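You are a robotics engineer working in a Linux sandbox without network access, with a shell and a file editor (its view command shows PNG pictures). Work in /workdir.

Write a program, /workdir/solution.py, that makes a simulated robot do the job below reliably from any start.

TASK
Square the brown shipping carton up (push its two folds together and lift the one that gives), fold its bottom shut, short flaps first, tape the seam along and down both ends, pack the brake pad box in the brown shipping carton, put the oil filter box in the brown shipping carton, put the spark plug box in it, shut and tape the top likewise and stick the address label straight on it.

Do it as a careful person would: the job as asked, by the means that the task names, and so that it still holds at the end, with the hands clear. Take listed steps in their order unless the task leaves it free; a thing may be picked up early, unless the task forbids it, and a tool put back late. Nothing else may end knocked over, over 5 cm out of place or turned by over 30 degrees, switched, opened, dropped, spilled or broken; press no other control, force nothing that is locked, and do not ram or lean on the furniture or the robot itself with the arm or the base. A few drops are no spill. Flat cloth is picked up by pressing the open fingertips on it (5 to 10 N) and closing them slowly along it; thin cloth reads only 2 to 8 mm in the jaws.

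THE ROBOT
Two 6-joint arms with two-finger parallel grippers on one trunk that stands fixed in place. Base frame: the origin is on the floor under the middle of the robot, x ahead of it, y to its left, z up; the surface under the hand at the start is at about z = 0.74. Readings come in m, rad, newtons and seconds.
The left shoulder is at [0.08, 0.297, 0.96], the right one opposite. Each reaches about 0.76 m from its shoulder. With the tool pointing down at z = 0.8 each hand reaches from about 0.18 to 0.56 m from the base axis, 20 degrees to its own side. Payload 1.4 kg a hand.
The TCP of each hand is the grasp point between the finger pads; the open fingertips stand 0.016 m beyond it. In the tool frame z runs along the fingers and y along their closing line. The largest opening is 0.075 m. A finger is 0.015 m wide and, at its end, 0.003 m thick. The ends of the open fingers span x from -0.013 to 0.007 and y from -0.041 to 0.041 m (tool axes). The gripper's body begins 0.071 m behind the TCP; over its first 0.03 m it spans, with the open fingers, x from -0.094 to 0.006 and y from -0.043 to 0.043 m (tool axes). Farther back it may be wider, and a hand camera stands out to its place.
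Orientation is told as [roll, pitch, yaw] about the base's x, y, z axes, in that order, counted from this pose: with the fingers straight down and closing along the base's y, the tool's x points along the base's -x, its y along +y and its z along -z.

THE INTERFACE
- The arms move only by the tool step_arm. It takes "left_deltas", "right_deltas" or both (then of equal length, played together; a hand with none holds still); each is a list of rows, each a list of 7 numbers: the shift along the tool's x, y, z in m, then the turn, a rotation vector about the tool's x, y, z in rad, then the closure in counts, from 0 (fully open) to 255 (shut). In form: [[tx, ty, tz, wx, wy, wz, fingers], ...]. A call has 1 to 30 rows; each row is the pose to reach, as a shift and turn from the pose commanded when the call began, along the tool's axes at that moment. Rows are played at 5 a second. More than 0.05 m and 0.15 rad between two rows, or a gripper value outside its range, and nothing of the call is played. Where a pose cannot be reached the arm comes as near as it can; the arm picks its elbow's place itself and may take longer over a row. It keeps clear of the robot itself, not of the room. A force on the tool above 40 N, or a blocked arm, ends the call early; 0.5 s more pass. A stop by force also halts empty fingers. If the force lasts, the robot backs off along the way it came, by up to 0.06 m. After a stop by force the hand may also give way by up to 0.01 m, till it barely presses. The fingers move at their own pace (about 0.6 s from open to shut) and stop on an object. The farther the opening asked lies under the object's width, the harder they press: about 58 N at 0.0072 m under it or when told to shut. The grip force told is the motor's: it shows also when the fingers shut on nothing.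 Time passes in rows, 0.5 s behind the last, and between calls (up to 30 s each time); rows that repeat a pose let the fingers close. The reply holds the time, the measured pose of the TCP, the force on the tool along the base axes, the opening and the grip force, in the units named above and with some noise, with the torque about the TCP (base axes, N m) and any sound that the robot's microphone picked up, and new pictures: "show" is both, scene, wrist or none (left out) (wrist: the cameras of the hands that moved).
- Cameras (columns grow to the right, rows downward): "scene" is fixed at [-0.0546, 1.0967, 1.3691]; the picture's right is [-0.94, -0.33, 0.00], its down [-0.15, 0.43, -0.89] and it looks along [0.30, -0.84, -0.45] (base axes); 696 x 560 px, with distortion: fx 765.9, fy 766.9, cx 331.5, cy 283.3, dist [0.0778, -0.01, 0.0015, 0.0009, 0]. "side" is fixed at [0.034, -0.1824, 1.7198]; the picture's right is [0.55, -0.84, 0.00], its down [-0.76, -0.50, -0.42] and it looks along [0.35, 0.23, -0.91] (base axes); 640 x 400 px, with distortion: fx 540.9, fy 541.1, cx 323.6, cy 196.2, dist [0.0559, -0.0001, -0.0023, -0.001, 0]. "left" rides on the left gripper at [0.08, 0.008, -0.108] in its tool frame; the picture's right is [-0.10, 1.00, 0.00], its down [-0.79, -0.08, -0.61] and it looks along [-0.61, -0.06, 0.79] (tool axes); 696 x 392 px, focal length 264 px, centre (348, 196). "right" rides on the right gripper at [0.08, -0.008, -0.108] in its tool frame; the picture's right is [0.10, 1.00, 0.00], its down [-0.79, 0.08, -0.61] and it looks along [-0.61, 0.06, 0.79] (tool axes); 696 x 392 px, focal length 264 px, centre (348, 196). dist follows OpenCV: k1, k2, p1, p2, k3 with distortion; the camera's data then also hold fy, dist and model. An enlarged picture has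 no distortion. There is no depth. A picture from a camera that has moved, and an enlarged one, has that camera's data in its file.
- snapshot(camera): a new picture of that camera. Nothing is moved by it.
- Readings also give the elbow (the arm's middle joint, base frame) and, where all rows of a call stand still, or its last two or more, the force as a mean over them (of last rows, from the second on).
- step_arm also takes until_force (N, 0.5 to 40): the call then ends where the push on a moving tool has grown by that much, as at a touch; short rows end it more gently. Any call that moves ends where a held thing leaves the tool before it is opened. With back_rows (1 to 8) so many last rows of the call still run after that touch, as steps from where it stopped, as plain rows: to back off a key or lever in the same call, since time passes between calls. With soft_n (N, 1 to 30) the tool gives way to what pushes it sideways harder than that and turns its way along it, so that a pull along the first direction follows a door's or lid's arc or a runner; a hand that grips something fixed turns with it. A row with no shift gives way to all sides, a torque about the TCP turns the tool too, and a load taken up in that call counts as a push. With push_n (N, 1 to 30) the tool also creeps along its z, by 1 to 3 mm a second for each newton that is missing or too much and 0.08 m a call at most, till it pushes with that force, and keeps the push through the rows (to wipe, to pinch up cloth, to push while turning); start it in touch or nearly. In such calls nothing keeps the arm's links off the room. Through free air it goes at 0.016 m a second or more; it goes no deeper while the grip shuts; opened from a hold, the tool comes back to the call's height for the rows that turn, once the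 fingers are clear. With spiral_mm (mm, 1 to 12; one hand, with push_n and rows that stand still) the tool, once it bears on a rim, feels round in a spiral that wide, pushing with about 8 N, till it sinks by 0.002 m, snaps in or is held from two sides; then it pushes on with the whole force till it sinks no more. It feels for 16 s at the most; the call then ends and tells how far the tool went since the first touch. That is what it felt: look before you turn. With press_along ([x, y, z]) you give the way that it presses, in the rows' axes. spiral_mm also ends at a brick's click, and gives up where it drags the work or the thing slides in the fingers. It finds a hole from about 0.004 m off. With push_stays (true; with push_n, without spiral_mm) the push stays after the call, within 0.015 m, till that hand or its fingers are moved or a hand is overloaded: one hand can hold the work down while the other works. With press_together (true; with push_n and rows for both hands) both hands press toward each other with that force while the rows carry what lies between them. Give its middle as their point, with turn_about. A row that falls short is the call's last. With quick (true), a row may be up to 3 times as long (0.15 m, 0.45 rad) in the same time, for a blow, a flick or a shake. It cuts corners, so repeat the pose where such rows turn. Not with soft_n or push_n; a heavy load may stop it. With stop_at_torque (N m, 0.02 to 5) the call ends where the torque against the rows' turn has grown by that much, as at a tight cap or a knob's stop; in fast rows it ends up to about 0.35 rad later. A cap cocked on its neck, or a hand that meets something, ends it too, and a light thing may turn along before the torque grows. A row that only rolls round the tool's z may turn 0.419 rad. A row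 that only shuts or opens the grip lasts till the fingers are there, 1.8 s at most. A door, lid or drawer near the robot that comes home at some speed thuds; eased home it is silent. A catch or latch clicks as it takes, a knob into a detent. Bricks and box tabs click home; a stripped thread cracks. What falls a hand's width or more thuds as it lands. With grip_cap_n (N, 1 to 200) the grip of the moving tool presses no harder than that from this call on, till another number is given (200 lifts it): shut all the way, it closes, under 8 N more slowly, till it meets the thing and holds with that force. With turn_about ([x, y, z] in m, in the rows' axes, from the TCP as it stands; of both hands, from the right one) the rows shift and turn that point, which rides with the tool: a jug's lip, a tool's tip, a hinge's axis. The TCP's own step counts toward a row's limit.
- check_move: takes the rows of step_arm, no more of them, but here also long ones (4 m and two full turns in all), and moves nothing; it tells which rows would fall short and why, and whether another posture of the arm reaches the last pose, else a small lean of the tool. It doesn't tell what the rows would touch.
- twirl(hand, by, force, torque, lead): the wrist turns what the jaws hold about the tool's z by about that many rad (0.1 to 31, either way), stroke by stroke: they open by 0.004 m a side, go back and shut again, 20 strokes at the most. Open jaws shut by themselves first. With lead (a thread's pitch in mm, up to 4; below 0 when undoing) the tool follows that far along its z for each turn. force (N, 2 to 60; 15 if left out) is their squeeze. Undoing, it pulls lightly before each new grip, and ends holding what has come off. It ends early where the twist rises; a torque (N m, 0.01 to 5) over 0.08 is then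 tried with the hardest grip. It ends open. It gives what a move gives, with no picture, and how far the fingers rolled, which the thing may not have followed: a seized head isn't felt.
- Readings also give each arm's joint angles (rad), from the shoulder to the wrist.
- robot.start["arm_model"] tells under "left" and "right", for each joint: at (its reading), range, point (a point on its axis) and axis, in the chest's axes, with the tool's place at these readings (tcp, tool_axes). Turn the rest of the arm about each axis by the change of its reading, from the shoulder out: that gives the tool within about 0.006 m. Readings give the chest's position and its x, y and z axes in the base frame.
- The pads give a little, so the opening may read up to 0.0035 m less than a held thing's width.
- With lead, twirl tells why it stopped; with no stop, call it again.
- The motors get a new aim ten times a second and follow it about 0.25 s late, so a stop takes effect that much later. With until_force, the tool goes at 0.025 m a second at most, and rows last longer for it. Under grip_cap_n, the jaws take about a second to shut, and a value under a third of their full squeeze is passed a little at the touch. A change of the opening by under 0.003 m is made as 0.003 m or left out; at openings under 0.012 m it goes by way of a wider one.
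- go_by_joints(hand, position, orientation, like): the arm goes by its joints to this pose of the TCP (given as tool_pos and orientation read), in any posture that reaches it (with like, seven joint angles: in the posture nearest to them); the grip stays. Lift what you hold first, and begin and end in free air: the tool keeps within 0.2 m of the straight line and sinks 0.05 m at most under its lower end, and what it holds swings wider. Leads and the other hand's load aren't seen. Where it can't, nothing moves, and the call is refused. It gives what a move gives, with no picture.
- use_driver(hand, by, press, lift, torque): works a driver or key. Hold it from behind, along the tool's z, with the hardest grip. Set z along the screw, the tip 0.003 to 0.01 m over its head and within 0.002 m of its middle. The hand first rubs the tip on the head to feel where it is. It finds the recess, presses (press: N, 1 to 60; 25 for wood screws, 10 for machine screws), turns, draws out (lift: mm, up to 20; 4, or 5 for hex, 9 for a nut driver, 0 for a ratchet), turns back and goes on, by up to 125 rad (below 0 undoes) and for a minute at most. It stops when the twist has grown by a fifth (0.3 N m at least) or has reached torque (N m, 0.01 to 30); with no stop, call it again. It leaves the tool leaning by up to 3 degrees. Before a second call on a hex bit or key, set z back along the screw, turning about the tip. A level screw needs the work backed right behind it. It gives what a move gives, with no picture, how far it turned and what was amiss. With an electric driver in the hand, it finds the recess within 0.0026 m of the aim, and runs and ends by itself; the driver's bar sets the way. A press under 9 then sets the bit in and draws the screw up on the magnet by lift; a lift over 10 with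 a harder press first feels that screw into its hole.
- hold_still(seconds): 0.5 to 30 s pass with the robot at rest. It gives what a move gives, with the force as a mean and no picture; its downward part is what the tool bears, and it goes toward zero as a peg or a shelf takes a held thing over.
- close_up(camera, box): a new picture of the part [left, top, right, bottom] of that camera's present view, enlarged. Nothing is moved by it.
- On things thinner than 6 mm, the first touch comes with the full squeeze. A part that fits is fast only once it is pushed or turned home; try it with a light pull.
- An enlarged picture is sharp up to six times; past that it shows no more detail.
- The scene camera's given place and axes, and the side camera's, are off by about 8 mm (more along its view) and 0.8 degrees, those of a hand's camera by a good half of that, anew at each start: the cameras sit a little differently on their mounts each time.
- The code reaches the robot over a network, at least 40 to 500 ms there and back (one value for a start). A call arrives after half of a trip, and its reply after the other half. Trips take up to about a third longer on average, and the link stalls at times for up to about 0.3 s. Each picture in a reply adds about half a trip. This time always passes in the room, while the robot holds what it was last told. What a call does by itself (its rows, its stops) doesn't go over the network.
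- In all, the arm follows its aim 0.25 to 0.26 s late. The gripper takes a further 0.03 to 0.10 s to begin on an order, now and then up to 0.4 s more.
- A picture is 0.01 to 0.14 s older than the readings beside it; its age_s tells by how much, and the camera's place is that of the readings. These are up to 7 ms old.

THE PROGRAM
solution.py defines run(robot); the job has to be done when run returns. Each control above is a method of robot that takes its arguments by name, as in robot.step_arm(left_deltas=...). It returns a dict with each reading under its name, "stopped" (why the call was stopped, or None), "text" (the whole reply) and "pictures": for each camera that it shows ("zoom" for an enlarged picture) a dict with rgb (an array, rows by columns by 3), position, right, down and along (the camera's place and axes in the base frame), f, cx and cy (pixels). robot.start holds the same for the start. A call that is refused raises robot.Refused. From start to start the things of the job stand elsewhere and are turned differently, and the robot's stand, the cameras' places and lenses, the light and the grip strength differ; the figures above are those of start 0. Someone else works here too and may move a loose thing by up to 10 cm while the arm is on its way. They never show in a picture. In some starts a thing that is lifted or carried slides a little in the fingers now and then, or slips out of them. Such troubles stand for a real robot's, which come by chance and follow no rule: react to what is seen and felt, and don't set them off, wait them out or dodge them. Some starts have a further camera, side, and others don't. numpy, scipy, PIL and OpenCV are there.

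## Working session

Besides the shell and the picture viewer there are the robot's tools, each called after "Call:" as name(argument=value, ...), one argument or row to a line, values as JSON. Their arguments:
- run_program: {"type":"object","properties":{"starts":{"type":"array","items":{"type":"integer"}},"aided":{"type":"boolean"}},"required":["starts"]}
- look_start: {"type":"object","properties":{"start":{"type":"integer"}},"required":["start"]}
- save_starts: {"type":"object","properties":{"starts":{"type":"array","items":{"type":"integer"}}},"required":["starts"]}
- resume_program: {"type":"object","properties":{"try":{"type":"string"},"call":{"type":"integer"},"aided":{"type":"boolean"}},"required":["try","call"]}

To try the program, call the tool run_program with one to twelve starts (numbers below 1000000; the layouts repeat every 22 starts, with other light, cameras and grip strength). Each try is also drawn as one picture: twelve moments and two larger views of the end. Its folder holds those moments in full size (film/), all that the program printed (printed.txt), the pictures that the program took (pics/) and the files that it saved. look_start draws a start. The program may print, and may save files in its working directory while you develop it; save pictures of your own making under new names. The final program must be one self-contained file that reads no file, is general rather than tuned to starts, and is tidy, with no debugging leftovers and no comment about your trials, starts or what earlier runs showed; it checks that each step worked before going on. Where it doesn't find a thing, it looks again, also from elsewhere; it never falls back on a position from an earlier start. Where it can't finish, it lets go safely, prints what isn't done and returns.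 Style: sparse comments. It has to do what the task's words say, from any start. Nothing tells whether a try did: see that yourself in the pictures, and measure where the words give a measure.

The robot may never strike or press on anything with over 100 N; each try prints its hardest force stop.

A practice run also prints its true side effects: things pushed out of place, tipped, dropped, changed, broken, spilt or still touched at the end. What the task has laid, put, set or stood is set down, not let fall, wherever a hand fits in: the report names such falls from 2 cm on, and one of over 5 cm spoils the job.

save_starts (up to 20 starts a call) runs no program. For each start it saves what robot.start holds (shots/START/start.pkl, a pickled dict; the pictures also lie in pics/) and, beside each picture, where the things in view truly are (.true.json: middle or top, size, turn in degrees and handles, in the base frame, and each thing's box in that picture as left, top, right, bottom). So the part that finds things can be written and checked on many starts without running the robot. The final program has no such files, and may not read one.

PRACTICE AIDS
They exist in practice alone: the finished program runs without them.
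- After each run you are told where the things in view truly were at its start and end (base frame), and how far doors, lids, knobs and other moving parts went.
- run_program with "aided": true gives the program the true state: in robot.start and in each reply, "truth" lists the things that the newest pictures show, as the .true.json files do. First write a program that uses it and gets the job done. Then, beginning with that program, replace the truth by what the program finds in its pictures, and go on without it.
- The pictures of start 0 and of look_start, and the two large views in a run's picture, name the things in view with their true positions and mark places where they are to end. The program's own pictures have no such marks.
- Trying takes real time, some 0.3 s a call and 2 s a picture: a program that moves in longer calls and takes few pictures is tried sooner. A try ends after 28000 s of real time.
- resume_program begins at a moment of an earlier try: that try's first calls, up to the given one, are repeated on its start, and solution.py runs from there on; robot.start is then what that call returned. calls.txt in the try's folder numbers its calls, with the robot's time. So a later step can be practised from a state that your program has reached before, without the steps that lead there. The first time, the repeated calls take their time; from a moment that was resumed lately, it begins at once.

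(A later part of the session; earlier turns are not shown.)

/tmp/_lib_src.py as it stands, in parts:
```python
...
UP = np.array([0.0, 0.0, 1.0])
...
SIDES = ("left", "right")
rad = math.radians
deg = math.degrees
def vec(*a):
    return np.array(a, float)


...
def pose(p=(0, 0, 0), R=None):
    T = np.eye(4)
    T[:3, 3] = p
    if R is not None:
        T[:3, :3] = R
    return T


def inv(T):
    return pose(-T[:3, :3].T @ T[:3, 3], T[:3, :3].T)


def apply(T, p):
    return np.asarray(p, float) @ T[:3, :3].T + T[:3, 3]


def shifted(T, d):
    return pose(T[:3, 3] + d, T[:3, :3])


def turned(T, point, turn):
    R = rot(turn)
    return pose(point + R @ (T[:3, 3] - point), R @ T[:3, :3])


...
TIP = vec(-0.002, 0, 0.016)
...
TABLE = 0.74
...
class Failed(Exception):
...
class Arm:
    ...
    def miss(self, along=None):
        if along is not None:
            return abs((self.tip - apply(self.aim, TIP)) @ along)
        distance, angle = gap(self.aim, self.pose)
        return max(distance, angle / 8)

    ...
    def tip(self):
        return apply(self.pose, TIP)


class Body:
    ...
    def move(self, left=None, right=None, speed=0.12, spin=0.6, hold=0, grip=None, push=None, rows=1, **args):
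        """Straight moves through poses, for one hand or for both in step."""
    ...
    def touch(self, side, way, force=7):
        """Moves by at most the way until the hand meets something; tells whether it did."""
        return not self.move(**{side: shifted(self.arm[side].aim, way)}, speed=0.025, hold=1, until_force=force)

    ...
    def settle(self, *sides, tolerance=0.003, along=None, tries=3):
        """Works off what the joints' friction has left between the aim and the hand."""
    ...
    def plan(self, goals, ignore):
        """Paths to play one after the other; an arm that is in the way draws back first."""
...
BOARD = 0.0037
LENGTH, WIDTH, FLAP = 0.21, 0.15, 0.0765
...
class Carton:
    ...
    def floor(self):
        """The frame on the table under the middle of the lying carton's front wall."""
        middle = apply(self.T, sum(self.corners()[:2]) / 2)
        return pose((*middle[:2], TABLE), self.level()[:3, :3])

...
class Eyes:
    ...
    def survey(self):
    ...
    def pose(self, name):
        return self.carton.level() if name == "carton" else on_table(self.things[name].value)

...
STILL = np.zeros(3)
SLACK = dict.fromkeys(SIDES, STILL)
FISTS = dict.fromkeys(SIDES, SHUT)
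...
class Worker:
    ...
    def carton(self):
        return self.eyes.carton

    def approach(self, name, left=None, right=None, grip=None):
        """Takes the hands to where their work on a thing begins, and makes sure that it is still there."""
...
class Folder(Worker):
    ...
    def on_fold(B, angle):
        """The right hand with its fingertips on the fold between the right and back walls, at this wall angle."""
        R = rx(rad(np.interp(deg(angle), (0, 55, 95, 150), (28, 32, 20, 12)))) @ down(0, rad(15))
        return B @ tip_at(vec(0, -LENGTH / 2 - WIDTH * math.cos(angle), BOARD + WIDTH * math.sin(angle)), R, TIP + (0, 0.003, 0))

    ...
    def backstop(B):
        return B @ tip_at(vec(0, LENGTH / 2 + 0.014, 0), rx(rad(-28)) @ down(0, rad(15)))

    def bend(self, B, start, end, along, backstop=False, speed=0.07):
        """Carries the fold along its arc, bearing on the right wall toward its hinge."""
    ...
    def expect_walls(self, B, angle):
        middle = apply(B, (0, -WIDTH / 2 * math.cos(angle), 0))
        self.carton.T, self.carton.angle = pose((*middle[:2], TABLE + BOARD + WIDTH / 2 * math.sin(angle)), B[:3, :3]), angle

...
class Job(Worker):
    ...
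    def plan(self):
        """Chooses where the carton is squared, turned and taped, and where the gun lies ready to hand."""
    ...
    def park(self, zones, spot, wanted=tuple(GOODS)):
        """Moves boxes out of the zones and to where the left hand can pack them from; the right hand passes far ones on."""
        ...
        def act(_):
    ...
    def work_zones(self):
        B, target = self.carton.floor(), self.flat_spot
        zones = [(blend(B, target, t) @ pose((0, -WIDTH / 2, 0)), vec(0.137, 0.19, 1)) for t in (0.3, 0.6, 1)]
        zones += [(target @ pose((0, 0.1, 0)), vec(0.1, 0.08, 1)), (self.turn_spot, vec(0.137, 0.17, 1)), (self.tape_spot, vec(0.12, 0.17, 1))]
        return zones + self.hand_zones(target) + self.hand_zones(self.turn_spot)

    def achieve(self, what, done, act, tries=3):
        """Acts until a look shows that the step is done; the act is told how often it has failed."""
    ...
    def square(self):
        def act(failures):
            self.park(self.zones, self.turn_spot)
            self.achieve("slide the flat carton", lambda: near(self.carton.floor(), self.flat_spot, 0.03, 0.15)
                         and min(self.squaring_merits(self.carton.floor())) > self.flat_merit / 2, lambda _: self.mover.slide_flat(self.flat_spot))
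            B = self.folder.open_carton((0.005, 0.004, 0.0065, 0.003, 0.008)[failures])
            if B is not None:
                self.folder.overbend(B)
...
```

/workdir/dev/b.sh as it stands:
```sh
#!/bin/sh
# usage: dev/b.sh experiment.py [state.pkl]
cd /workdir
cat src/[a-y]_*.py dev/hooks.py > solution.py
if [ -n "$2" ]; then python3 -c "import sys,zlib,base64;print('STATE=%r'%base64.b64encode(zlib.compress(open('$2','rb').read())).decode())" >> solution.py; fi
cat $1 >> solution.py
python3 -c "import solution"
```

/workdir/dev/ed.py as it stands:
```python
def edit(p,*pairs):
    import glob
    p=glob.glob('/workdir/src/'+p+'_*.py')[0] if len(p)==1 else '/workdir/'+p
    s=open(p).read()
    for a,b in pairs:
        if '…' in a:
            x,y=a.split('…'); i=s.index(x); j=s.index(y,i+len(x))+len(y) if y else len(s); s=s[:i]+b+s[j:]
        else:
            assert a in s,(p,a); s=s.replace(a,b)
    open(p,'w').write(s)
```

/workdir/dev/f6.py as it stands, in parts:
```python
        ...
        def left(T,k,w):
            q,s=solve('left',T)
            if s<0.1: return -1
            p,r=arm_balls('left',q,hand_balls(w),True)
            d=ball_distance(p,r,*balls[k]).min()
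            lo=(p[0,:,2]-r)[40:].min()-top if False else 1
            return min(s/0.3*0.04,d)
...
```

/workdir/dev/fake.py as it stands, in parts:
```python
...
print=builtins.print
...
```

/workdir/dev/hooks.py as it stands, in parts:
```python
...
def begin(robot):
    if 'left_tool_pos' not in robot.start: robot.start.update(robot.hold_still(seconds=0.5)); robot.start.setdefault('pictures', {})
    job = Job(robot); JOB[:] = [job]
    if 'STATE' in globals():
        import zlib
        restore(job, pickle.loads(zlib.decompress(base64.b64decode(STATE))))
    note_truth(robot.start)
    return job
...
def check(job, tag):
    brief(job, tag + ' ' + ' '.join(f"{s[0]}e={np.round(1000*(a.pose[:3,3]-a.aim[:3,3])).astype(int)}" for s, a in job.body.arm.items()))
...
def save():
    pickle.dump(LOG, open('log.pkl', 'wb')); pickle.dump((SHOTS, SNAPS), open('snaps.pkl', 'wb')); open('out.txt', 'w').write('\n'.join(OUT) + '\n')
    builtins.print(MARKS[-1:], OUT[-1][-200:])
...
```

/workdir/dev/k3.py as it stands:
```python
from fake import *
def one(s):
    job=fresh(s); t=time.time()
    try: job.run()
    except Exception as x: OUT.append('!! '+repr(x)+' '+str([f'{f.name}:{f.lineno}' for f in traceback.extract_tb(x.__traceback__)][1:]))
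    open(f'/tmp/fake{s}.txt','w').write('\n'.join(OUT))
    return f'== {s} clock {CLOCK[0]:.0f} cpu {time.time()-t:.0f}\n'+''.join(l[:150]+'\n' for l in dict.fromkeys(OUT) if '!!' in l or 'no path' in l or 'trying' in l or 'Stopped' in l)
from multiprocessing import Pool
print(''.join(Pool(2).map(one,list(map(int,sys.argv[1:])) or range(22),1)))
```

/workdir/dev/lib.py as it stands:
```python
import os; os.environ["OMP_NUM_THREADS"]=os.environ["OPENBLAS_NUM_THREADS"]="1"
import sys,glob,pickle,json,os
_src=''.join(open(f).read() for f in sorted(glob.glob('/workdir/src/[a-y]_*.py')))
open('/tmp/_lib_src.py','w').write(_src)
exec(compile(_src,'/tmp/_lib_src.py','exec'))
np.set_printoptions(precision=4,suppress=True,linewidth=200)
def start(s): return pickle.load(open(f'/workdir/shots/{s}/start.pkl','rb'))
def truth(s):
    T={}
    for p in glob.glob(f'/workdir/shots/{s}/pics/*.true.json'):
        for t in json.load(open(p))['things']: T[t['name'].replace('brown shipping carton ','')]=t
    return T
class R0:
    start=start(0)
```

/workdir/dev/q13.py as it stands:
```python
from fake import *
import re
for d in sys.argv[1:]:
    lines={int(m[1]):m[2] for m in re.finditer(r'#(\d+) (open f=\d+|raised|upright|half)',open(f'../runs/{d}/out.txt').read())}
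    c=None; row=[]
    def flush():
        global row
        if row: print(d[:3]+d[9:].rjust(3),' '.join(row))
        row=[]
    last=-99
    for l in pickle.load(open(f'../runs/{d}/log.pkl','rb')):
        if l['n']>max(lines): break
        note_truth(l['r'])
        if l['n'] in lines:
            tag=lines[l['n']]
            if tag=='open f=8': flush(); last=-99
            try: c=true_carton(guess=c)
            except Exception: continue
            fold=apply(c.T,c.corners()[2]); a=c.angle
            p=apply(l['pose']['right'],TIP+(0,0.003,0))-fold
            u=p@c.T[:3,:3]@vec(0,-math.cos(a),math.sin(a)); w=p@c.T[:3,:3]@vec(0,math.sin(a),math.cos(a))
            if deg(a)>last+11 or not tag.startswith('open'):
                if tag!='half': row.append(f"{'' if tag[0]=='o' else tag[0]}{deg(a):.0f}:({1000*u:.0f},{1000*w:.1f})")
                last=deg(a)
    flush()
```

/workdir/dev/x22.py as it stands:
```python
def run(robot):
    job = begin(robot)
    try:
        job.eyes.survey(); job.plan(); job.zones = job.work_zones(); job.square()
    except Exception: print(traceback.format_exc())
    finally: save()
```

```bash
cd /workdir/dev && sed -i 's/max(lines)/max(lines,default=0)/' q13.py && python3 q13.py $(cd ../runs; ls -d 06[1-5]_start*) 2>&1 | cut -c1-170 | tail -n +8
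```

```text
061 21 2:(-4,1.6) 17:(-4,4.3) 28:(-3,5.2) 42:(-2,4.3) 57:(-0,4.7) u100:(4,2.1)
061 24 2:(-4,0.9) 15:(-6,3.3) 30:(-4,4.7) 48:(-2,5.5) u101:(3,2.8)
061 27 2:(-3,1.5) 15:(-3,3.7) 35:(-2,3.8) 47:(-0,4.4) 60:(1,4.4) u101:(5,0.5)
061 38 2:(-3,1.6) 16:(-3,3.9) 33:(-2,4.1) 45:(-0,5.0) 59:(1,3.9) u102:(4,-0.0)
061  6 2:(-2,2.3) 16:(-3,4.2) 34:(-1,4.6) 57:(1,4.4) u101:(4,0.8)
062 17 2:(-4,0.2) 16:(-5,1.6) 35:(-2,2.2) 47:(-2,2.7) 61:(0,2.9) u50:(-2,1.7)
062 17 7:(-3,3.8) 20:(-4,4.1) 34:(-3,3.2) 52:(-1,3.8) 70:(2,3.8) u98:(3,1.4)
062 18 2:(-3,-0.7) 17:(-5,1.3) 34:(-3,2.1) 56:(-0,1.9) u45:(-1,5.7)
062 18 8:(-3,-0.8) 20:(-3,0.1) 43:(-1,0.8) 60:(0,0.7) u50:(-7,-1.3)
062 18 8:(-3,-0.1) 20:(-3,0.6) 46:(-1,2.7) 62:(1,2.6) u100:(3,1.2)
062 19 2:(-3,1.0) 15:(-5,2.8) 29:(-3,4.7) 52:(-1,4.9) 67:(2,4.3) u102:(4,0.3)
062 24 2:(-4,0.9) 18:(-5,4.2) 36:(-3,4.5) 48:(-2,5.4) 62:(-0,4.9) u100:(3,2.4)
062 38 2:(-3,1.6) 17:(-3,4.4) 34:(-1,4.0) 58:(1,4.6) u101:(5,0.2)
062  4 2:(-3,0.3)
062  4 3:(-4,-3.8) 15:(-6,-2.8) 31:(-5,-1.1) 63:(-44,-8.7)
062  4 3:(-3,-0.2) 20:(-3,1.9) 44:(-1,4.2) 60:(1,3.0) u102:(4,-0.0)
062 51 2:(-3,2.2) 14:(-4,4.8) 25:(-3,5.9) 45:(-2,4.5) 56:(-1,5.2) u102:(4,1.4)
062 53 2:(-3,1.8) 14:(-3,3.3) 32:(-2,3.8) 55:(1,4.8) u100:(5,1.3)
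062 55 2:(-3,-0.1) 16:(-5,2.4) 31:(-3,3.7) 52:(-0,2.9) 66:(1,2.0) u42:(0,8.0)
062 55 7:(-3,-2.9) 18:(-5,-0.2) 84:(-70,-2.5)
062 55 27:(-20,19.9)
062 55 24:(-2,3.8) 40:(-1,3.8) 54:(-0,3.5) u99:(5,1.6)
062 57 2:(-3,2.0) 13:(-3,3.0) 32:(-2,4.6) 44:(-1,3.8) 58:(1,4.3) u101:(3,0.9)
062 58 2:(-2,1.5) 13:(-3,3.2) 31:(-2,3.2) 44:(-2,3.2) 59:(-0,2.4) u101:(2,0.9)
062 64 2:(-4,-0.7) 18:(-6,1.0) 35:(-4,2.5) 56:(-1,3.0) u44:(-1,6.8)
062 64 6:(-7,-10.4) 20:(-10,-8.8) 58:(-55,-13.3)
062 64 19:(-3,2.5) 31:(-3,4.2) 56:(-1,4.4) u100:(3,1.7)
063 18 2:(-3,1.9) 20:(-4,4.0) 42:(-2,4.2) 55:(-0,3.8) u99:(4,1.7)
063 38 2:(-3,2.2) 14:(-4,4.1) 27:(-3,4.2) 41:(-1,5.4) 60:(1,5.4) u102:(4,0.2)
063 51 2:(-4,0.8) 20:(-4,4.2) 31:(-3,4.8) 44:(-2,4.1) 60:(0,4.7) u102:(4,1.6)
063 53 2:(-2,1.5) 16:(-2,2.7) 35:(-1,3.3) 47:(0,3.9) 60:(2,3.9) u100:(5,0.9)
063 66 2:(-3,3.0)
063 66 2:(-4,0.8) 18:(-4,2.8) 36:(-2,3.5) 61:(-1,3.6) u101:(2,0.3)
063 67 2:(-2,0.1) 17:(-3,1.0) 34:(-2,1.0) 56:(-0,1.7) u49:(-1,0.6)
063 67 6:(-6,-10.1) 18:(-8,-9.2) 56:(-50,-15.7)
063 67 19:(-1,1.2) 33:(-1,3.3) 59:(1,2.6) u99:(3,0.5)
063 68 2:(-4,0.1) 17:(-6,3.8) 36:(-4,4.9) 48:(-2,5.6) 63:(-0,4.7) u101:(3,2.5)
063 69 2:(-5,-1.1) 13:(-8,1.3) 27:(-6,1.9) 43:(-4,2.6) 55:(-2,2.7) u34:(3,38.5)
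063 69 6:(-10,-12.3) 17:(-13,-10.1) 80:(-84,-3.9)
063 69 22:(-3,3.2) 36:(-3,4.8) 48:(-2,4.4) 63:(1,5.5) u98:(3,1.6)
063 71 2:(-3,0.9) 15:(-4,3.7) 33:(-3,4.0) 55:(-0,4.1) u102:(6,0.8)
063 73 2:(-3,0.9) 15:(-4,3.2) 33:(-3,4.6) 44:(-2,5.0) 57:(0,4.4) u102:(5,0.5)
063 74 2:(-3,2.0) 14:(-3,3.9) 33:(-2,3.6) 45:(-1,4.3) 58:(1,4.0) u100:(4,0.8)
063 76 2:(-4,-0.1) 14:(-7,1.9)
063 76 4:(-5,-3.4) 19:(-6,-1.9) 49:(-21,-5.3) 66:(-31,-0.2)
063 76 4:(-4,1.1) 21:(-5,4.1) 33:(-3,5.2) 46:(-1,5.3) 61:(1,5.5) u99:(3,2.8)
064 17 2:(-3,-0.7) 17:(-6,1.5) 32:(-4,3.1) 53:(-1,2.5) 66:(0,1.9) r97:(-19,-0.8)
064 17 9:(-4,-3.4) 40:(-24,-11.9) 58:(-38,-4.8) r79:(-83,2.1)
064 17 7:(-4,-0.6) 23:(-3,-0.0) 34:(-2,0.8) 49:(-1,-0.0) 66:(0,0.0) r93:(-34,0.3)
064 17 8:(-3,0.0) 22:(-3,1.5) 34:(-2,2.6) 50:(-1,3.3) 67:(1,3.5) r100:(3,1.4) u99:(3,1.9)
064 64 2:(-4,-0.5) 17:(-7,1.5) 34:(-4,2.5) 56:(-1,2.3) r93:(-36,1.1)
064 64 6:(-9,-13.0) 17:(-12,-10.5) 69:(-85,-3.5)
064 64 20:(-2,2.4) 36:(-2,4.5) 50:(-1,4.4) 66:(2,4.4) r99:(5,1.9) u99:(4,1.6)
064 67 2:(-1,1.8) 14:(-3,2.4) 30:(-1,3.7) 52:(0,3.9) 64:(1,3.5) r102:(3,0.2) u101:(3,-0.3)
064 69 2:(-5,-0.3) 16:(-8,2.0)
064 69 7:(-4,2.8) 20:(-7,4.8) 35:(-5,4.8) 57:(-2,5.9) r104:(3,2.1) u104:(3,2.4)
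065  1 2:(-3,-0.9) 16:(-4,-0.2) 32:(-3,1.4) 52:(-1,0.9) 68:(0,0.6) r104:(1,-1.2) u54:(-7,-3.0)
065  1 8:(-3,0.7) 22:(-2,0.2) 47:(-1,1.4) 66:(1,0.3) r102:(2,-0.6) u101:(2,-0.6)
065  1 11:(-3,-2.5) 23:(-3,-1.4) 34:(-3,-1.2) 62:(-34,-2.5) r87:(-68,1.4)
065 14 2:(-3,2.2) 18:(-3,4.3) 40:(-2,4.0) 53:(-0,3.9) 71:(-0,1.9) r104:(2,0.8) u103:(2,0.6)
065 14 18:(-4,-4.0) 45:(-31,-15.5) 60:(-40,-6.5) 72:(-40,-1.3) r97:(-41,0.7)
065 17 2:(-4,-0.5) 30:(-5,3.1) 46:(-2,2.0) 58:(-2,1.9) r103:(3,-0.5) u102:(2,-0.3)
065 17 10:(-4,2.8) 26:(-3,3.6) 41:(-2,3.4) 59:(-0,3.7) r102:(4,1.7) u101:(4,1.4)
065 64 2:(-4,0.0) 16:(-6,0.9) 32:(-4,2.5) 53:(-2,2.6) 70:(0,1.5) r102:(3,0.4) u102:(2,-0.0)
065 64 10:(-3,0.6) 29:(-3,1.5) 45:(-1,1.6) 63:(1,2.0) r102:(3,0.2) u101:(2,0.1)
065 64 12:(-4,-2.4) 34:(-3,-1.3) 62:(-34,-2.6) r90:(-55,1.4)
065 67 2:(-2,-0.6) 14:(-3,0.7) 26:(-3,1.2) 46:(-1,1.3) 59:(0,0.7) r102:(1,-1.2) u101:(2,-1.5)
065 67 10:(-2,0.4) 24:(-2,0.7) 36:(-1,0.8) 53:(0,0.8) 72:(2,-0.1) r103:(2,-1.7) u102:(2,-1.7)
065 67 11:(-2,0.4) 27:(-1,0.4) 41:(-1,0.8) 58:(1,0.9) r102:(1,-1.7) u101:(1,-1.8)
065 67 11:(-2,-2.4) 27:(-2,-1.3) 56:(-26,-7.6) 67:(-36,-1.2) r91:(-65,0.4)
065 67 12:(-2,-2.7) 30:(-2,-1.4) 58:(-33,-6.8) r88:(-65,0.3)
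065 69 2:(-5,-0.3) 15:(-8,2.5) 29:(-6,2.6) 50:(-2,3.5) 68:(-0,2.5) r103:(3,0.6) u103:(2,-0.1)
065 69 11:(-6,-4.2) 60:(-54,-11.3)
065 69 24:(-20,18.6)
065 69 22:(-3,1.2) 37:(-2,2.4) 53:(-1,2.0) 73:(2,1.2) r102:(2,-0.3) u102:(3,-0.3)
065 69 12:(-5,-2.9) 33:(-15,-8.2) 63:(-52,-4.2)
```

```bash
cd /workdir/dev && cat > /tmp/x.py <<'E'
from ed import edit
edit('i',
 ("(0, 55, 95, 150), (28, 32, 20, 12)", "(0, 90, 150), (28, 35, 15)"),
 ("class Folder(Worker):\n", "class Folder(Worker):\n    # How far above the fold's hinge the fingertips aim: too high, they ride over it; too low, they slip off it later.\n    bite = 0.0012\n\n"),
 ("    def open_carton(self, height):…        self.check('free')\n", '''    def hook_fold(self, start):
        """Sets the left fingertips behind the left fold and the right ones into the right fold; returns the floor frame as felt."""
        body, B = self.body, self.carton.floor()
        y, stop, low = B[:3, 1], self.backstop(B), start < rad(13)
        inward, across = y * math.cos(start) - UP * math.sin(start), y * math.sin(start) + UP * math.cos(start)
        beside = shifted(self.on_fold(B, start), -0.016 * inward)
        probe = shifted(self.on_fold(B, FLAT), -0.016 * y) if low else beside
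        self.approach("carton", shifted(stop, 0.035 * UP), shifted(probe, 0.03 * UP), grip=FISTS)
        body.move(shifted(stop, 0.018 * UP), shifted(probe, 0.01 * UP), speed=0.05)
        for side in SIDES[:1 + low]:
            body.touch(side, -0.03 * UP)
            if body.arm[side].tip[2] > TABLE + 0.009:
                raise Failed(f"the {side} hand does not get down to the table")
        lift = low * (body.right.tip[2] - TABLE - 0.0031) * UP + (self.bite + 0.001 * (start > FLAT)) * across
        B = shifted(B, (apply(inv(B), body.left.tip)[1] - 0.003 - LENGTH / 2) * y + lift)
        hook = self.on_fold(B, start)
        body.move(right=[shifted(beside, lift), shifted(hook, -0.013 * inward)], push={"left": -3 * UP}, speed=0.03, hold=1)
        body.settle("right", tolerance=0.002, along=across)
        body.move(right=shifted(hook, -0.002 * inward), speed=0.03)
        body.move(right=shifted(hook, -0.007 * inward), speed=0.03, hold=1)
        body.settle("right", tolerance=0.001, along=across, tries=5)
        self.check(f'hooked start={deg(start):.1f} bite={self.bite:.4f} lift={lift.round(4)} miss={(body.right.tip - apply(body.right.aim, TIP)) @ across:.4f}')
        return B

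    def open_carton(self):
        """Pushes the two folds together, lifts the right one and bends the walls past upright, so that they spring back to square."""
        body, start = self.body, self.carton.angle if self.carton.angle > rad(2.8) else FLAT
        B = self.hook_fold(start)
        angle, aim, force, y = start, start, 8.0, B[:3, 1]
        for _ in range(16):
            self.bend(B, angle, aim, force, True, 0.03 + 0.06 * angle)
            fold = apply(inv(B), apply(body.right.pose, TIP + (0, 0.003, 0))) - (0, -LENGTH / 2, BOARD)
            angle, reach = math.atan2(fold[2], -fold[1]), np.linalg.norm(fold[1:]) - WIDTH
            self.check(f'open f={force:.0f} aim={deg(aim):.0f} angle={deg(angle):.1f} reach={reach:.3f} left={(body.left.tip - apply(body.left.aim, TIP)) @ y:.3f}')
            if reach < -0.022 or angle > max(rad(55), start + rad(5)):
                break
            aim = min(max(aim, 1.5 * angle - start / 2) + rad(1.5), angle + rad(11.5))
            force = min(force + 3.5, 29) if angle < rad(15) or reach > 0.004 else max(force - 4, 12)
        if angle < rad(55) or abs(reach) > 0.012:
            self.lose_fold(B, start, aim)
        aslant = turned(body.left.aim, body.left.tip, -rad(9) * B[:3, 0])
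        body.move(left=aslant)
        self.bend(B, angle, rad(97), 11, True)
        self.check('raised')
        if body.right.miss(UP) > 0.015:
            self.lose_fold(B, start, rad(97))
        body.move(left=[shifted(aslant, 0.02 * y + 0.02 * UP), shifted(self.backstop(B), 0.17 * y + 0.16 * UP)], push={"left": STILL}, speed=0.2)
        self.check('upright')
        self.bend(B, rad(97), rad(115), 9)
        self.check('half')
        if body.right.miss(UP) > 0.015:
            self.lose_fold(shifted(B, 0.08 * y), start, rad(97))
        self.bend(B, rad(115), rad(140), 5, speed=0.05)
        body.move(right=body.right.aim, hold=2)
        self.check('bent')
        self.bend(B, rad(140), rad(90), 2, speed=0.1)
        body.move(right=shifted(body.right.aim, 0.04 * UP - 0.02 * y), push={"right": STILL})
        self.expect_walls(B, math.pi / 2)
        self.check('free')

    def lose_fold(self, B, start, reached):
        """Takes the hands out of the way of the walls as they spring back, and learns from how far the fingers got."""
        body, y = self.body, B[:3, 1]
        out = -LENGTH / 2 - WIDTH - 0.02 - apply(inv(B), apply(body.right.aim, TIP))[1]
        body.move(shifted(body.left.aim, 0.02 * y + 0.01 * UP), shifted(body.right.aim, -0.02 * y), push=SLACK, speed=0.05)
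        body.move(shifted(body.left.aim, 0.03 * UP), shifted(body.right.aim, (out + 0.02) * y + 0.025 * UP), speed=0.08)
        self.bite += 0.001 if reached > start + rad(8) else -0.0015
        self.expect_walls(B, max(start, rad(np.interp(deg(reached), (15, 50, 97), (2, 20, 58)))))
        raise Failed("the fingers have slipped off the fold")
'''))
edit('y', ("""        def act(failures):
            self.park(self.zones, self.turn_spot)
            self.achieve("slide""", """        def act(_):
            self.park(self.zones, self.turn_spot)
            self.achieve("slide"""),
 ("            B = self.folder.open_carton(…act, 5)", """            self.folder.open_carton()
        self.achieve("square the carton", lambda: self.carton.angle > rad(74), act, 7)"""))
edit('d', ("HINGE = {", "FLAT = rad(2)\nHINGE = {"))
edit('f', ("np.r_[0, 0, 0, rad(2), np.zeros(9)]", "np.r_[0, 0, 0, FLAT, np.zeros(9)]"))
E
python3 - < /tmp/x.py && cd .. && sh dev/b.sh dev/x22.py && cd dev && timeout 500 python3 k3.py 17 2>&1 | tail -5; grep -E "hooked|open|free" /tmp/fake17.txt | cut -c1-150; cat > /tmp/x.py <<'E'
from fake import *
B=pose((0.4,0,TABLE)); start=FLAT
inward=vec(0,math.cos(start),-math.sin(start))
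print(apply(shifted(Folder.on_fold(B,start),-0.016*inward),TIP)[2]-TABLE-0.005)
E
python3 - < /tmp/x.py
```

```text
== 17 clock 853 cpu 19

0.003077715470572344
```

```bash
cd /workdir && cat > dev/x23.py <<'E'
def run(robot):
    job = begin(robot)
    job.folder.bite = (0.0012, -0.0012, 0.0012, 0.0032)[round(1e4 * robot.start['left_tool_pos'][0]) % 4]
    try:
        job.eyes.survey(); job.plan(); job.zones = job.work_zones(); job.square()
    except Exception: print(traceback.format_exc())
    finally: save()
E
sh dev/b.sh dev/x23.py
```

```text
(no output)
```

Call:
run_program(
  starts=[17,64,69,67,1,55,66,76,12,4],
  aided=true,
)

```text
start 17: the program ran to its end; ended at 205 s after 155 calls; force stops 0; side effects: none; picture: runs/066_start17/film.png
truly, at the start (base frame, m): brown shipping carton middle [0.447, -0.067, 0.742], turned -75.0 degrees; brake pad box middle [0.673, -0.065, 0.754], turned 59.0 degrees; brown shipping carton inside top [0.403, -0.078, 0.818], turned -75.0 degrees; oil filter box middle [0.52, 0.235, 0.761], turned 115.0 degrees; spark plug box middle [0.642, 0.069, 0.752], turned 36.0 degrees; address label middle [0.58, -0.372, 0.815], turned -78.0 degrees; brown shipping carton front bottom flap middle [0.361, -0.089, 0.742], turned to 0.0 degrees (shut 90.0, open 0.0); brown shipping carton left bottom flap middle [0.357, -0.059, 0.748], turned to 0.0 degrees (shut 90.0, open 0.0); brown shipping carton back bottom flap middle [0.398, -0.235, 0.751], turned to 0.0 degrees (shut 90.0, open 0.0); brown shipping carton left wall middle [0.439, -0.038, 0.748], turned to 2.0 degrees (shut 90.0, open 0.0); brown shipping carton right bottom flap middle [0.409, -0.263, 0.744], turned to -0.0 degrees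 (shut 90.0, open 0.0); brown shipping carton back wall middle [0.484, -0.212, 0.751], turned to 178.0 degrees (shut 90.0, open 0.0); brown shipping carton right wall middle [0.492, -0.242, 0.744], turned to 2.0 degrees (shut 90.0, open 0.0); brown shipping carton left top flap middle [0.521, -0.017, 0.748], turned to 0.0 degrees (shut 90.0, open 0.0); brown shipping carton front top flap middle [0.532, -0.045, 0.742], turned to 0.0 degrees (shut 90.0, open 0.0); brown shipping carton back top flap middle [0.57, -0.19, 0.751], turned to 0.0 degrees (shut 90.0, open 0.0)
truly, at the end (base frame, m): brown shipping carton middle [0.422, -0.007, 0.742], turned -89.0 degrees; brake pad box middle [0.414, 0.25, 0.754], turned 30.0 degrees; oil filter box middle [0.374, 0.368, 0.761], turned 0.0 degrees; spark plug box middle [0.467, 0.426, 0.752], turned -60.0 degrees; address label middle [0.58, -0.372, 0.815], turned -78.0 degrees; brown shipping carton right wall middle [0.424, -0.122, 0.818], turned to 83.8 degrees (shut 90.0, open 0.0); brown shipping carton back wall middle [0.422, -0.023, 0.895], turned to 96.2 degrees (shut 90.0, open 0.0); brown shipping carton right bottom flap middle [0.339, -0.123, 0.818], turned to 0.0 degrees (shut 90.0, open 0.0); brown shipping carton right top flap middle [0.509, -0.12, 0.818], turned to 0.0 degrees (shut 90.0, open 0.0); brown shipping carton back bottom flap middle [0.334, -0.024, 0.895], turned to 0.0 degrees (shut 90.0, open 0.0); brown shipping carton back top flap middle [0.511, -0.021, 0.895], turned to 0.0 degrees (shut 90.0, open 0.0); brown shipping carton left wall middle [0.421, 0.092, 0.818], turned to 83.8 degrees (shut 90.0, open 0.0); brown shipping carton left bottom flap middle [0.336, 0.091, 0.818], turned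 to 0.0 degrees (shut 90.0, open 0.0); brown shipping carton left top flap middle [0.506, 0.093, 0.818], turned to 0.0 degrees (shut 90.0, open 0.0); brown shipping carton front bottom flap middle [0.333, -0.008, 0.742], turned to 0.0 degrees (shut 90.0, open 0.0); brown shipping carton front top flap middle [0.511, -0.005, 0.742], turned to 0.0 degrees (shut 90.0, open 0.0)
truly, parts that move: brown shipping carton front bottom flap turns from 90 (shut) to 0 (open) degrees: 0 at the start, 0 to 0 on the way, 0 at the end; brown shipping carton left bottom flap turns from 90 (shut) to 0 (open) degrees: 0 at the start, 0 to 0 on the way, 0 at the end; brown shipping carton back bottom flap turns from 90 (shut) to 0 (open) degrees: 0 at the start, 0 to 0 on the way, 0 at the end; brown shipping carton left wall turns from 90 (shut) to 0 (open) degrees: 2 at the start, 2 to 135 on the way, 83.8 at the end; brown shipping carton right bottom flap turns from 90 (shut) to 0 (open) degrees: -0 at the start, -0 to -0 on the way, 0 at the end; brown shipping carton back wall turns from 90 (shut) to 0 (open) degrees: 178 at the start, 45 to 178 on the way, 96.2 at the end; brown shipping carton right wall turns from 90 (shut) to 0 (open) degrees: 2 at the start, 2 to 135 on the way, 83.8 at the end; brown shipping carton left top flap turns from 90 (shut) to 0 (open) degrees: 0 at the start, 0 to 0 on the way, 0 at the end
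[('02_square', 155)] MARK 02_square 155 t 204.7

start 64: the program ran to its end; ended at 226 s after 161 calls; force stops 0; side effects: none; picture: runs/066_start64/film.png
truly, at the start (base frame, m): brown shipping carton middle [0.48, -0.097, 0.742], turned -83.0 degrees; brake pad box middle [0.482, 0.136, 0.754], turned 116.0 degrees; brown shipping carton inside top [0.435, -0.103, 0.818], turned -83.0 degrees; oil filter box middle [0.631, 0.068, 0.761], turned 145.0 degrees; spark plug box middle [0.365, 0.106, 0.752], turned 106.0 degrees; address label middle [0.56, -0.412, 0.815], turned -81.0 degrees; brown shipping carton back bottom flap middle [0.409, -0.257, 0.751], turned to 0.0 degrees (shut 90.0, open 0.0); brown shipping carton right bottom flap middle [0.416, -0.286, 0.744], turned to -0.0 degrees (shut 90.0, open 0.0); brown shipping carton front bottom flap middle [0.391, -0.108, 0.742], turned to 0.0 degrees (shut 90.0, open 0.0); brown shipping carton left bottom flap middle [0.392, -0.078, 0.748], turned to 0.0 degrees (shut 90.0, open 0.0); brown shipping carton back wall middle [0.497, -0.246, 0.751], turned to 178.0 degrees (shut 90.0, open 0.0); brown shipping carton right wall middle [0.501, -0.276, 0.744], turned to 2.0 degrees (shut 90.0, open 0.0); brown shipping carton left wall middle [0.476, -0.068, 0.748], turned to 2.0 degrees (shut 90.0, open 0.0); brown shipping carton back top flap middle [0.585, -0.236, 0.751], turned to 0.0 degrees (shut 90.0, open 0.0); brown shipping carton left top flap middle [0.56, -0.058, 0.748], turned to 0.0 degrees (shut 90.0, open 0.0); brown shipping carton front top flap middle [0.568, -0.087, 0.742], turned to 0.0 degrees (shut 90.0, open 0.0)
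truly, at the end (base frame, m): brown shipping carton middle [0.411, -0.005, 0.742], turned -92.0 degrees; brake pad box middle [0.378, 0.366, 0.754], turned 90.0 degrees; oil filter box middle [0.499, 0.377, 0.761], turned -90.0 degrees; spark plug box middle [0.56, 0.254, 0.752], turned -90.0 degrees; address label middle [0.56, -0.412, 0.815], turned -81.0 degrees; brown shipping carton right wall middle [0.408, -0.119, 0.818], turned to 84.2 degrees (shut 90.0, open 0.0); brown shipping carton back wall middle [0.411, -0.02, 0.895], turned to 95.8 degrees (shut 90.0, open 0.0); brown shipping carton right bottom flap middle [0.323, -0.116, 0.818], turned to 0.0 degrees (shut 90.0, open 0.0); brown shipping carton right top flap middle [0.492, -0.122, 0.818], turned to -0.0 degrees (shut 90.0, open 0.0); brown shipping carton back bottom flap middle [0.322, -0.017, 0.895], turned to -0.0 degrees (shut 90.0, open 0.0); brown shipping carton back top flap middle [0.499, -0.022, 0.895], turned to -0.0 degrees (shut 90.0, open 0.0); brown shipping carton left wall middle [0.414, 0.095, 0.819], turned to 84.2 degrees (shut 90.0, open 0.0); brown shipping carton left bottom flap middle [0.329, 0.097, 0.819], turned to 0.0 degrees (shut 90.0, open 0.0); brown shipping carton left top flap middle [0.499, 0.092, 0.819], turned to 0.0 degrees (shut 90.0, open 0.0); brown shipping carton front bottom flap middle [0.322, -0.002, 0.742], turned to 0.0 degrees (shut 90.0, open 0.0); brown shipping carton front top flap middle [0.5, -0.007, 0.742], turned to 0.0 degrees (shut 90.0, open 0.0)
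truly, parts that move: brown shipping carton back bottom flap turns from 90 (shut) to 0 (open) degrees: 0 at the start, 0 to 0 on the way, -0 at the end; brown shipping carton right bottom flap turns from 90 (shut) to 0 (open) degrees: -0 at the start, -0 to -0 on the way, 0 at the end; brown shipping carton front bottom flap turns from 90 (shut) to 0 (open) degrees: 0 at the start, 0 to 0 on the way, 0 at the end; brown shipping carton left bottom flap turns from 90 (shut) to 0 (open) degrees: 0 at the start, 0 to 0 on the way, 0 at the end; brown shipping carton back wall turns from 90 (shut) to 0 (open) degrees: 178 at the start, 45 to 178 on the way, 95.8 at the end; brown shipping carton right wall turns from 90 (shut) to 0 (open) degrees: 2 at the start, 2 to 135 on the way, 84.2 at the end; brown shipping carton left wall turns from 90 (shut) to 0 (open) degrees: 2 at the start, 2 to 135 on the way, 84.2 at the end; brown shipping carton back top flap turns from 90 (shut) to 0 (open) degrees: 0 at the start, 0 to 0 on the way, -0 at the end
[('02_square', 161)] MARK 02_square 161 t 224.4

start 69: the program ran to its end; ended at 207 s after 151 calls; force stops 0; side effects: none; picture: runs/066_start69/film.png
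truly, at the start (base frame, m): brown shipping carton middle [0.423, -0.062, 0.742], turned -97.0 degrees; brake pad box middle [0.496, 0.211, 0.754], turned 80.0 degrees; brown shipping carton inside top [0.379, -0.057, 0.818], turned -97.0 degrees; oil filter box middle [0.519, 0.075, 0.761], turned 72.0 degrees; spark plug box middle [0.404, 0.26, 0.752], turned -132.0 degrees; address label middle [0.475, -0.426, 0.815], turned -97.0 degrees; brown shipping carton back bottom flap middle [0.317, -0.2, 0.751], turned to 0.0 degrees (shut 90.0, open 0.0); brown shipping carton front bottom flap middle [0.335, -0.051, 0.742], turned to 0.0 degrees (shut 90.0, open 0.0); brown shipping carton back wall middle [0.405, -0.211, 0.751], turned to 178.0 degrees (shut 90.0, open 0.0); brown shipping carton left bottom flap middle [0.343, -0.022, 0.748], turned to 0.0 degrees (shut 90.0, open 0.0); brown shipping carton left wall middle [0.427, -0.032, 0.748], turned to 2.0 degrees (shut 90.0, open 0.0); brown shipping carton back top flap middle [0.493, -0.222, 0.751], turned to 0.0 degrees (shut 90.0, open 0.0); brown shipping carton front top flap middle [0.511, -0.073, 0.742], turned to 0.0 degrees (shut 90.0, open 0.0); brown shipping carton left top flap middle [0.511, -0.042, 0.748], turned to 0.0 degrees (shut 90.0, open 0.0); label feeder middle [0.501, -0.429, 0.777], turned -97.0 degrees
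truly, at the end (base frame, m): brown shipping carton middle [0.433, 0.05, 0.742], turned -88.0 degrees; brake pad box middle [0.377, 0.317, 0.754], turned 30.0 degrees; oil filter box middle [0.504, 0.352, 0.761], turned 150.0 degrees; spark plug box middle [0.559, 0.248, 0.752], turned -90.0 degrees; address label middle [0.475, -0.426, 0.815], turned -97.0 degrees; brown shipping carton right wall middle [0.437, -0.065, 0.818], turned to 83.6 degrees (shut 90.0, open 0.0); brown shipping carton back wall middle [0.434, 0.034, 0.895], turned to 96.4 degrees (shut 90.0, open 0.0); brown shipping carton right top flap middle [0.522, -0.062, 0.818], turned to 0.0 degrees (shut 90.0, open 0.0); brown shipping carton right bottom flap middle [0.352, -0.068, 0.818], turned to 0.0 degrees (shut 90.0, open 0.0); brown shipping carton back top flap middle [0.523, 0.037, 0.895], turned to -0.0 degrees (shut 90.0, open 0.0); brown shipping carton back bottom flap middle [0.345, 0.031, 0.895], turned to -0.0 degrees (shut 90.0, open 0.0); brown shipping carton left wall middle [0.43, 0.149, 0.818], turned to 83.6 degrees (shut 90.0, open 0.0); brown shipping carton left bottom flap middle [0.345, 0.146, 0.818], turned to 0.0 degrees (shut 90.0, open 0.0); brown shipping carton left top flap middle [0.515, 0.152, 0.818], turned to 0.0 degrees (shut 90.0, open 0.0); brown shipping carton front top flap middle [0.522, 0.053, 0.742], turned to 0.0 degrees (shut 90.0, open 0.0); brown shipping carton front bottom flap middle [0.344, 0.047, 0.742], turned to 0.1 degrees (shut 90.0, open 0.0)
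truly, parts that move: brown shipping carton back bottom flap turns from 90 (shut) to 0 (open) degrees: 0 at the start, 0 to 0 on the way, -0 at the end; brown shipping carton front bottom flap turns from 90 (shut) to 0 (open) degrees: 0 at the start, 0 to 0.1 on the way, 0.1 at the end; brown shipping carton back wall turns from 90 (shut) to 0 (open) degrees: 178 at the start, 45 to 178 on the way, 96.4 at the end; brown shipping carton left bottom flap turns from 90 (shut) to 0 (open) degrees: 0 at the start, 0 to 0 on the way, 0 at the end; brown shipping carton left wall turns from 90 (shut) to 0 (open) degrees: 2 at the start, 2 to 135 on the way, 83.6 at the end; brown shipping carton back top flap turns from 90 (shut) to 0 (open) degrees: 0 at the start, 0 to 0 on the way, -0 at the end; brown shipping carton front top flap turns from 90 (shut) to 0 (open) degrees: 0 at the start, 0 to 0 on the way, 0 at the end; brown shipping carton left top flap turns from 90 (shut) to 0 (open) degrees: 0 at the start, 0 to 0 on the way, 0 at the end
[('02_square', 151)] MARK 02_square 151 t 205.7

start 67: the program ran to its end; ended at 228 s after 155 calls; force stops 0; side effects: none; picture: runs/066_start67/film.png
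truly, at the start (base frame, m): brown shipping carton middle [0.407, -0.108, 0.742], turned -88.0 degrees; brake pad box middle [0.44, 0.07, 0.754], turned -83.0 degrees; brown shipping carton inside top [0.362, -0.11, 0.818], turned -88.0 degrees; oil filter box middle [0.578, -0.116, 0.761], turned -14.0 degrees; spark plug box middle [0.307, 0.151, 0.752], turned -37.0 degrees; address label middle [0.513, -0.46, 0.815], turned -88.0 degrees; brown shipping carton back bottom flap middle [0.323, -0.261, 0.751], turned to 0.0 degrees (shut 90.0, open 0.0); brown shipping carton right bottom flap middle [0.328, -0.291, 0.744], turned to -0.0 degrees (shut 90.0, open 0.0); brown shipping carton back wall middle [0.412, -0.258, 0.751], turned to 178.0 degrees (shut 90.0, open 0.0); brown shipping carton right wall middle [0.413, -0.289, 0.744], turned to 2.0 degrees (shut 90.0, open 0.0); brown shipping carton left bottom flap middle [0.321, -0.081, 0.748], turned to 0.0 degrees (shut 90.0, open 0.0); brown shipping carton front bottom flap middle [0.318, -0.111, 0.742], turned to 0.0 degrees (shut 90.0, open 0.0); brown shipping carton left wall middle [0.406, -0.078, 0.748], turned to 2.0 degrees (shut 90.0, open 0.0); brown shipping carton back top flap middle [0.501, -0.255, 0.751], turned to 0.0 degrees (shut 90.0, open 0.0); brown shipping carton right top flap middle [0.498, -0.286, 0.744], turned to -0.0 degrees (shut 90.0, open 0.0); brown shipping carton left top flap middle [0.491, -0.076, 0.748], turned to 0.0 degrees (shut 90.0, open 0.0)
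truly, at the end (base frame, m): brown shipping carton middle [0.402, -0.005, 0.742], turned -90.0 degrees; brake pad box middle [0.376, 0.348, 0.754], turned -90.0 degrees; oil filter box middle [0.498, 0.379, 0.761], turned 94.0 degrees; spark plug box middle [0.558, 0.253, 0.752], turned 90.0 degrees; address label middle [0.513, -0.46, 0.815], turned -88.0 degrees; brown shipping carton right wall middle [0.401, -0.119, 0.818], turned to 84.5 degrees (shut 90.0, open 0.0); brown shipping carton back wall middle [0.401, -0.019, 0.895], turned to 95.5 degrees (shut 90.0, open 0.0); brown shipping carton right bottom flap middle [0.316, -0.119, 0.818], turned to 0.0 degrees (shut 90.0, open 0.0); brown shipping carton right top flap middle [0.486, -0.119, 0.818], turned to -0.0 degrees (shut 90.0, open 0.0); brown shipping carton back bottom flap middle [0.313, -0.019, 0.895], turned to 0.0 degrees (shut 90.0, open 0.0); brown shipping carton back top flap middle [0.49, -0.019, 0.895], turned to 0.0 degrees (shut 90.0, open 0.0); brown shipping carton left wall middle [0.402, 0.095, 0.819], turned to 84.5 degrees (shut 90.0, open 0.0); brown shipping carton left bottom flap middle [0.317, 0.095, 0.819], turned to 0.0 degrees (shut 90.0, open 0.0); brown shipping carton left top flap middle [0.487, 0.095, 0.819], turned to 0.0 degrees (shut 90.0, open 0.0); brown shipping carton front bottom flap middle [0.313, -0.005, 0.742], turned to 0.0 degrees (shut 90.0, open 0.0); brown shipping carton front top flap middle [0.49, -0.005, 0.742], turned to 0.0 degrees (shut 90.0, open 0.0)
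truly, parts that move: brown shipping carton back bottom flap turns from 90 (shut) to 0 (open) degrees: 0 at the start, 0 to 0 on the way, 0 at the end; brown shipping carton right bottom flap turns from 90 (shut) to 0 (open) degrees: -0 at the start, -0 to -0 on the way, 0 at the end; brown shipping carton back wall turns from 90 (shut) to 0 (open) degrees: 178 at the start, 45 to 178 on the way, 95.5 at the end; brown shipping carton right wall turns from 90 (shut) to 0 (open) degrees: 2 at the start, 2 to 135 on the way, 84.5 at the end; brown shipping carton left bottom flap turns from 90 (shut) to 0 (open) degrees: 0 at the start, 0 to 0 on the way, 0 at the end; brown shipping carton front bottom flap turns from 90 (shut) to 0 (open) degrees: 0 at the start, 0 to 0 on the way, 0 at the end; brown shipping carton left wall turns from 90 (shut) to 0 (open) degrees: 2 at the start, 2 to 135 on the way, 84.5 at the end; brown shipping carton back top flap turns from 90 (shut) to 0 (open) degrees: 0 at the start, 0 to 0 on the way, 0 at the end
[('02_square', 155)] MARK 02_square 155 t 226.9

start 1: the program ran to its end; ended at 213 s after 157 calls; force stops 0; side effects: none; picture: runs/066_start1/film.png
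truly, at the start (base frame, m): brown shipping carton middle [0.407, -0.108, 0.742], turned -88.0 degrees; brake pad box middle [0.44, 0.07, 0.754], turned -83.0 degrees; brown shipping carton inside top [0.362, -0.11, 0.818], turned -88.0 degrees; oil filter box middle [0.578, -0.116, 0.761], turned -14.0 degrees; spark plug box middle [0.307, 0.151, 0.752], turned -37.0 degrees; address label middle [0.513, -0.46, 0.815], turned -88.0 degrees; brown shipping carton back bottom flap middle [0.323, -0.261, 0.751], turned to 0.0 degrees (shut 90.0, open 0.0); brown shipping carton right bottom flap middle [0.328, -0.291, 0.744], turned to -0.0 degrees (shut 90.0, open 0.0); brown shipping carton back wall middle [0.412, -0.258, 0.751], turned to 178.0 degrees (shut 90.0, open 0.0); brown shipping carton left bottom flap middle [0.321, -0.081, 0.748], turned to 0.0 degrees (shut 90.0, open 0.0); brown shipping carton right wall middle [0.413, -0.289, 0.744], turned to 2.0 degrees (shut 90.0, open 0.0); brown shipping carton front bottom flap middle [0.318, -0.111, 0.742], turned to 0.0 degrees (shut 90.0, open 0.0); brown shipping carton left wall middle [0.406, -0.078, 0.748], turned to 2.0 degrees (shut 90.0, open 0.0); brown shipping carton back top flap middle [0.501, -0.255, 0.751], turned to 0.0 degrees (shut 90.0, open 0.0); brown shipping carton right top flap middle [0.498, -0.286, 0.744], turned to -0.0 degrees (shut 90.0, open 0.0); brown shipping carton left top flap middle [0.491, -0.076, 0.748], turned to 0.0 degrees (shut 90.0, open 0.0)
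truly, at the end (base frame, m): brown shipping carton middle [0.403, -0.011, 0.742], turned -91.0 degrees; brake pad box middle [0.374, 0.347, 0.754], turned -90.0 degrees; oil filter box middle [0.494, 0.361, 0.761], turned 97.0 degrees; spark plug box middle [0.249, 0.351, 0.752], turned -91.0 degrees; address label middle [0.513, -0.46, 0.815], turned -88.0 degrees; brown shipping carton right wall middle [0.401, -0.125, 0.818], turned to 84.2 degrees (shut 90.0, open 0.0); brown shipping carton back wall middle [0.403, -0.026, 0.895], turned to 95.8 degrees (shut 90.0, open 0.0); brown shipping carton right bottom flap middle [0.316, -0.124, 0.818], turned to 0.0 degrees (shut 90.0, open 0.0); brown shipping carton right top flap middle [0.486, -0.127, 0.818], turned to 0.0 degrees (shut 90.0, open 0.0); brown shipping carton back bottom flap middle [0.314, -0.024, 0.895], turned to -0.0 degrees (shut 90.0, open 0.0); brown shipping carton back top flap middle [0.492, -0.028, 0.895], turned to -0.0 degrees (shut 90.0, open 0.0); brown shipping carton left wall middle [0.405, 0.088, 0.819], turned to 84.2 degrees (shut 90.0, open 0.0); brown shipping carton left bottom flap middle [0.32, 0.09, 0.819], turned to 0.0 degrees (shut 90.0, open 0.0); brown shipping carton left top flap middle [0.49, 0.087, 0.819], turned to 0.0 degrees (shut 90.0, open 0.0); brown shipping carton front bottom flap middle [0.315, -0.009, 0.742], turned to 0.0 degrees (shut 90.0, open 0.0); brown shipping carton front top flap middle [0.492, -0.013, 0.742], turned to 0.0 degrees (shut 90.0, open 0.0)
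truly, parts that move: brown shipping carton back bottom flap turns from 90 (shut) to 0 (open) degrees: 0 at the start, 0 to 0 on the way, -0 at the end; brown shipping carton right bottom flap turns from 90 (shut) to 0 (open) degrees: -0 at the start, -0 to -0 on the way, 0 at the end; brown shipping carton back wall turns from 90 (shut) to 0 (open) degrees: 178 at the start, 45 to 178 on the way, 95.8 at the end; brown shipping carton left bottom flap turns from 90 (shut) to 0 (open) degrees: 0 at the start, 0 to 0 on the way, 0 at the end; brown shipping carton right wall turns from 90 (shut) to 0 (open) degrees: 2 at the start, 2 to 135 on the way, 84.2 at the end; brown shipping carton front bottom flap turns from 90 (shut) to 0 (open) degrees: 0 at the start, 0 to 0 on the way, 0 at the end; brown shipping carton left wall turns from 90 (shut) to 0 (open) degrees: 2 at the start, 2 to 135 on the way, 84.2 at the end; brown shipping carton back top flap turns from 90 (shut) to 0 (open) degrees: 0 at the start, 0 to 0 on the way, -0 at the end
[('02_square', 157)] MARK 02_square 157 t 211.9

start 55: the program ran to its end; ended at 284 s after 212 calls; force stops 0; side effects: none; picture: runs/066_start55/film.png
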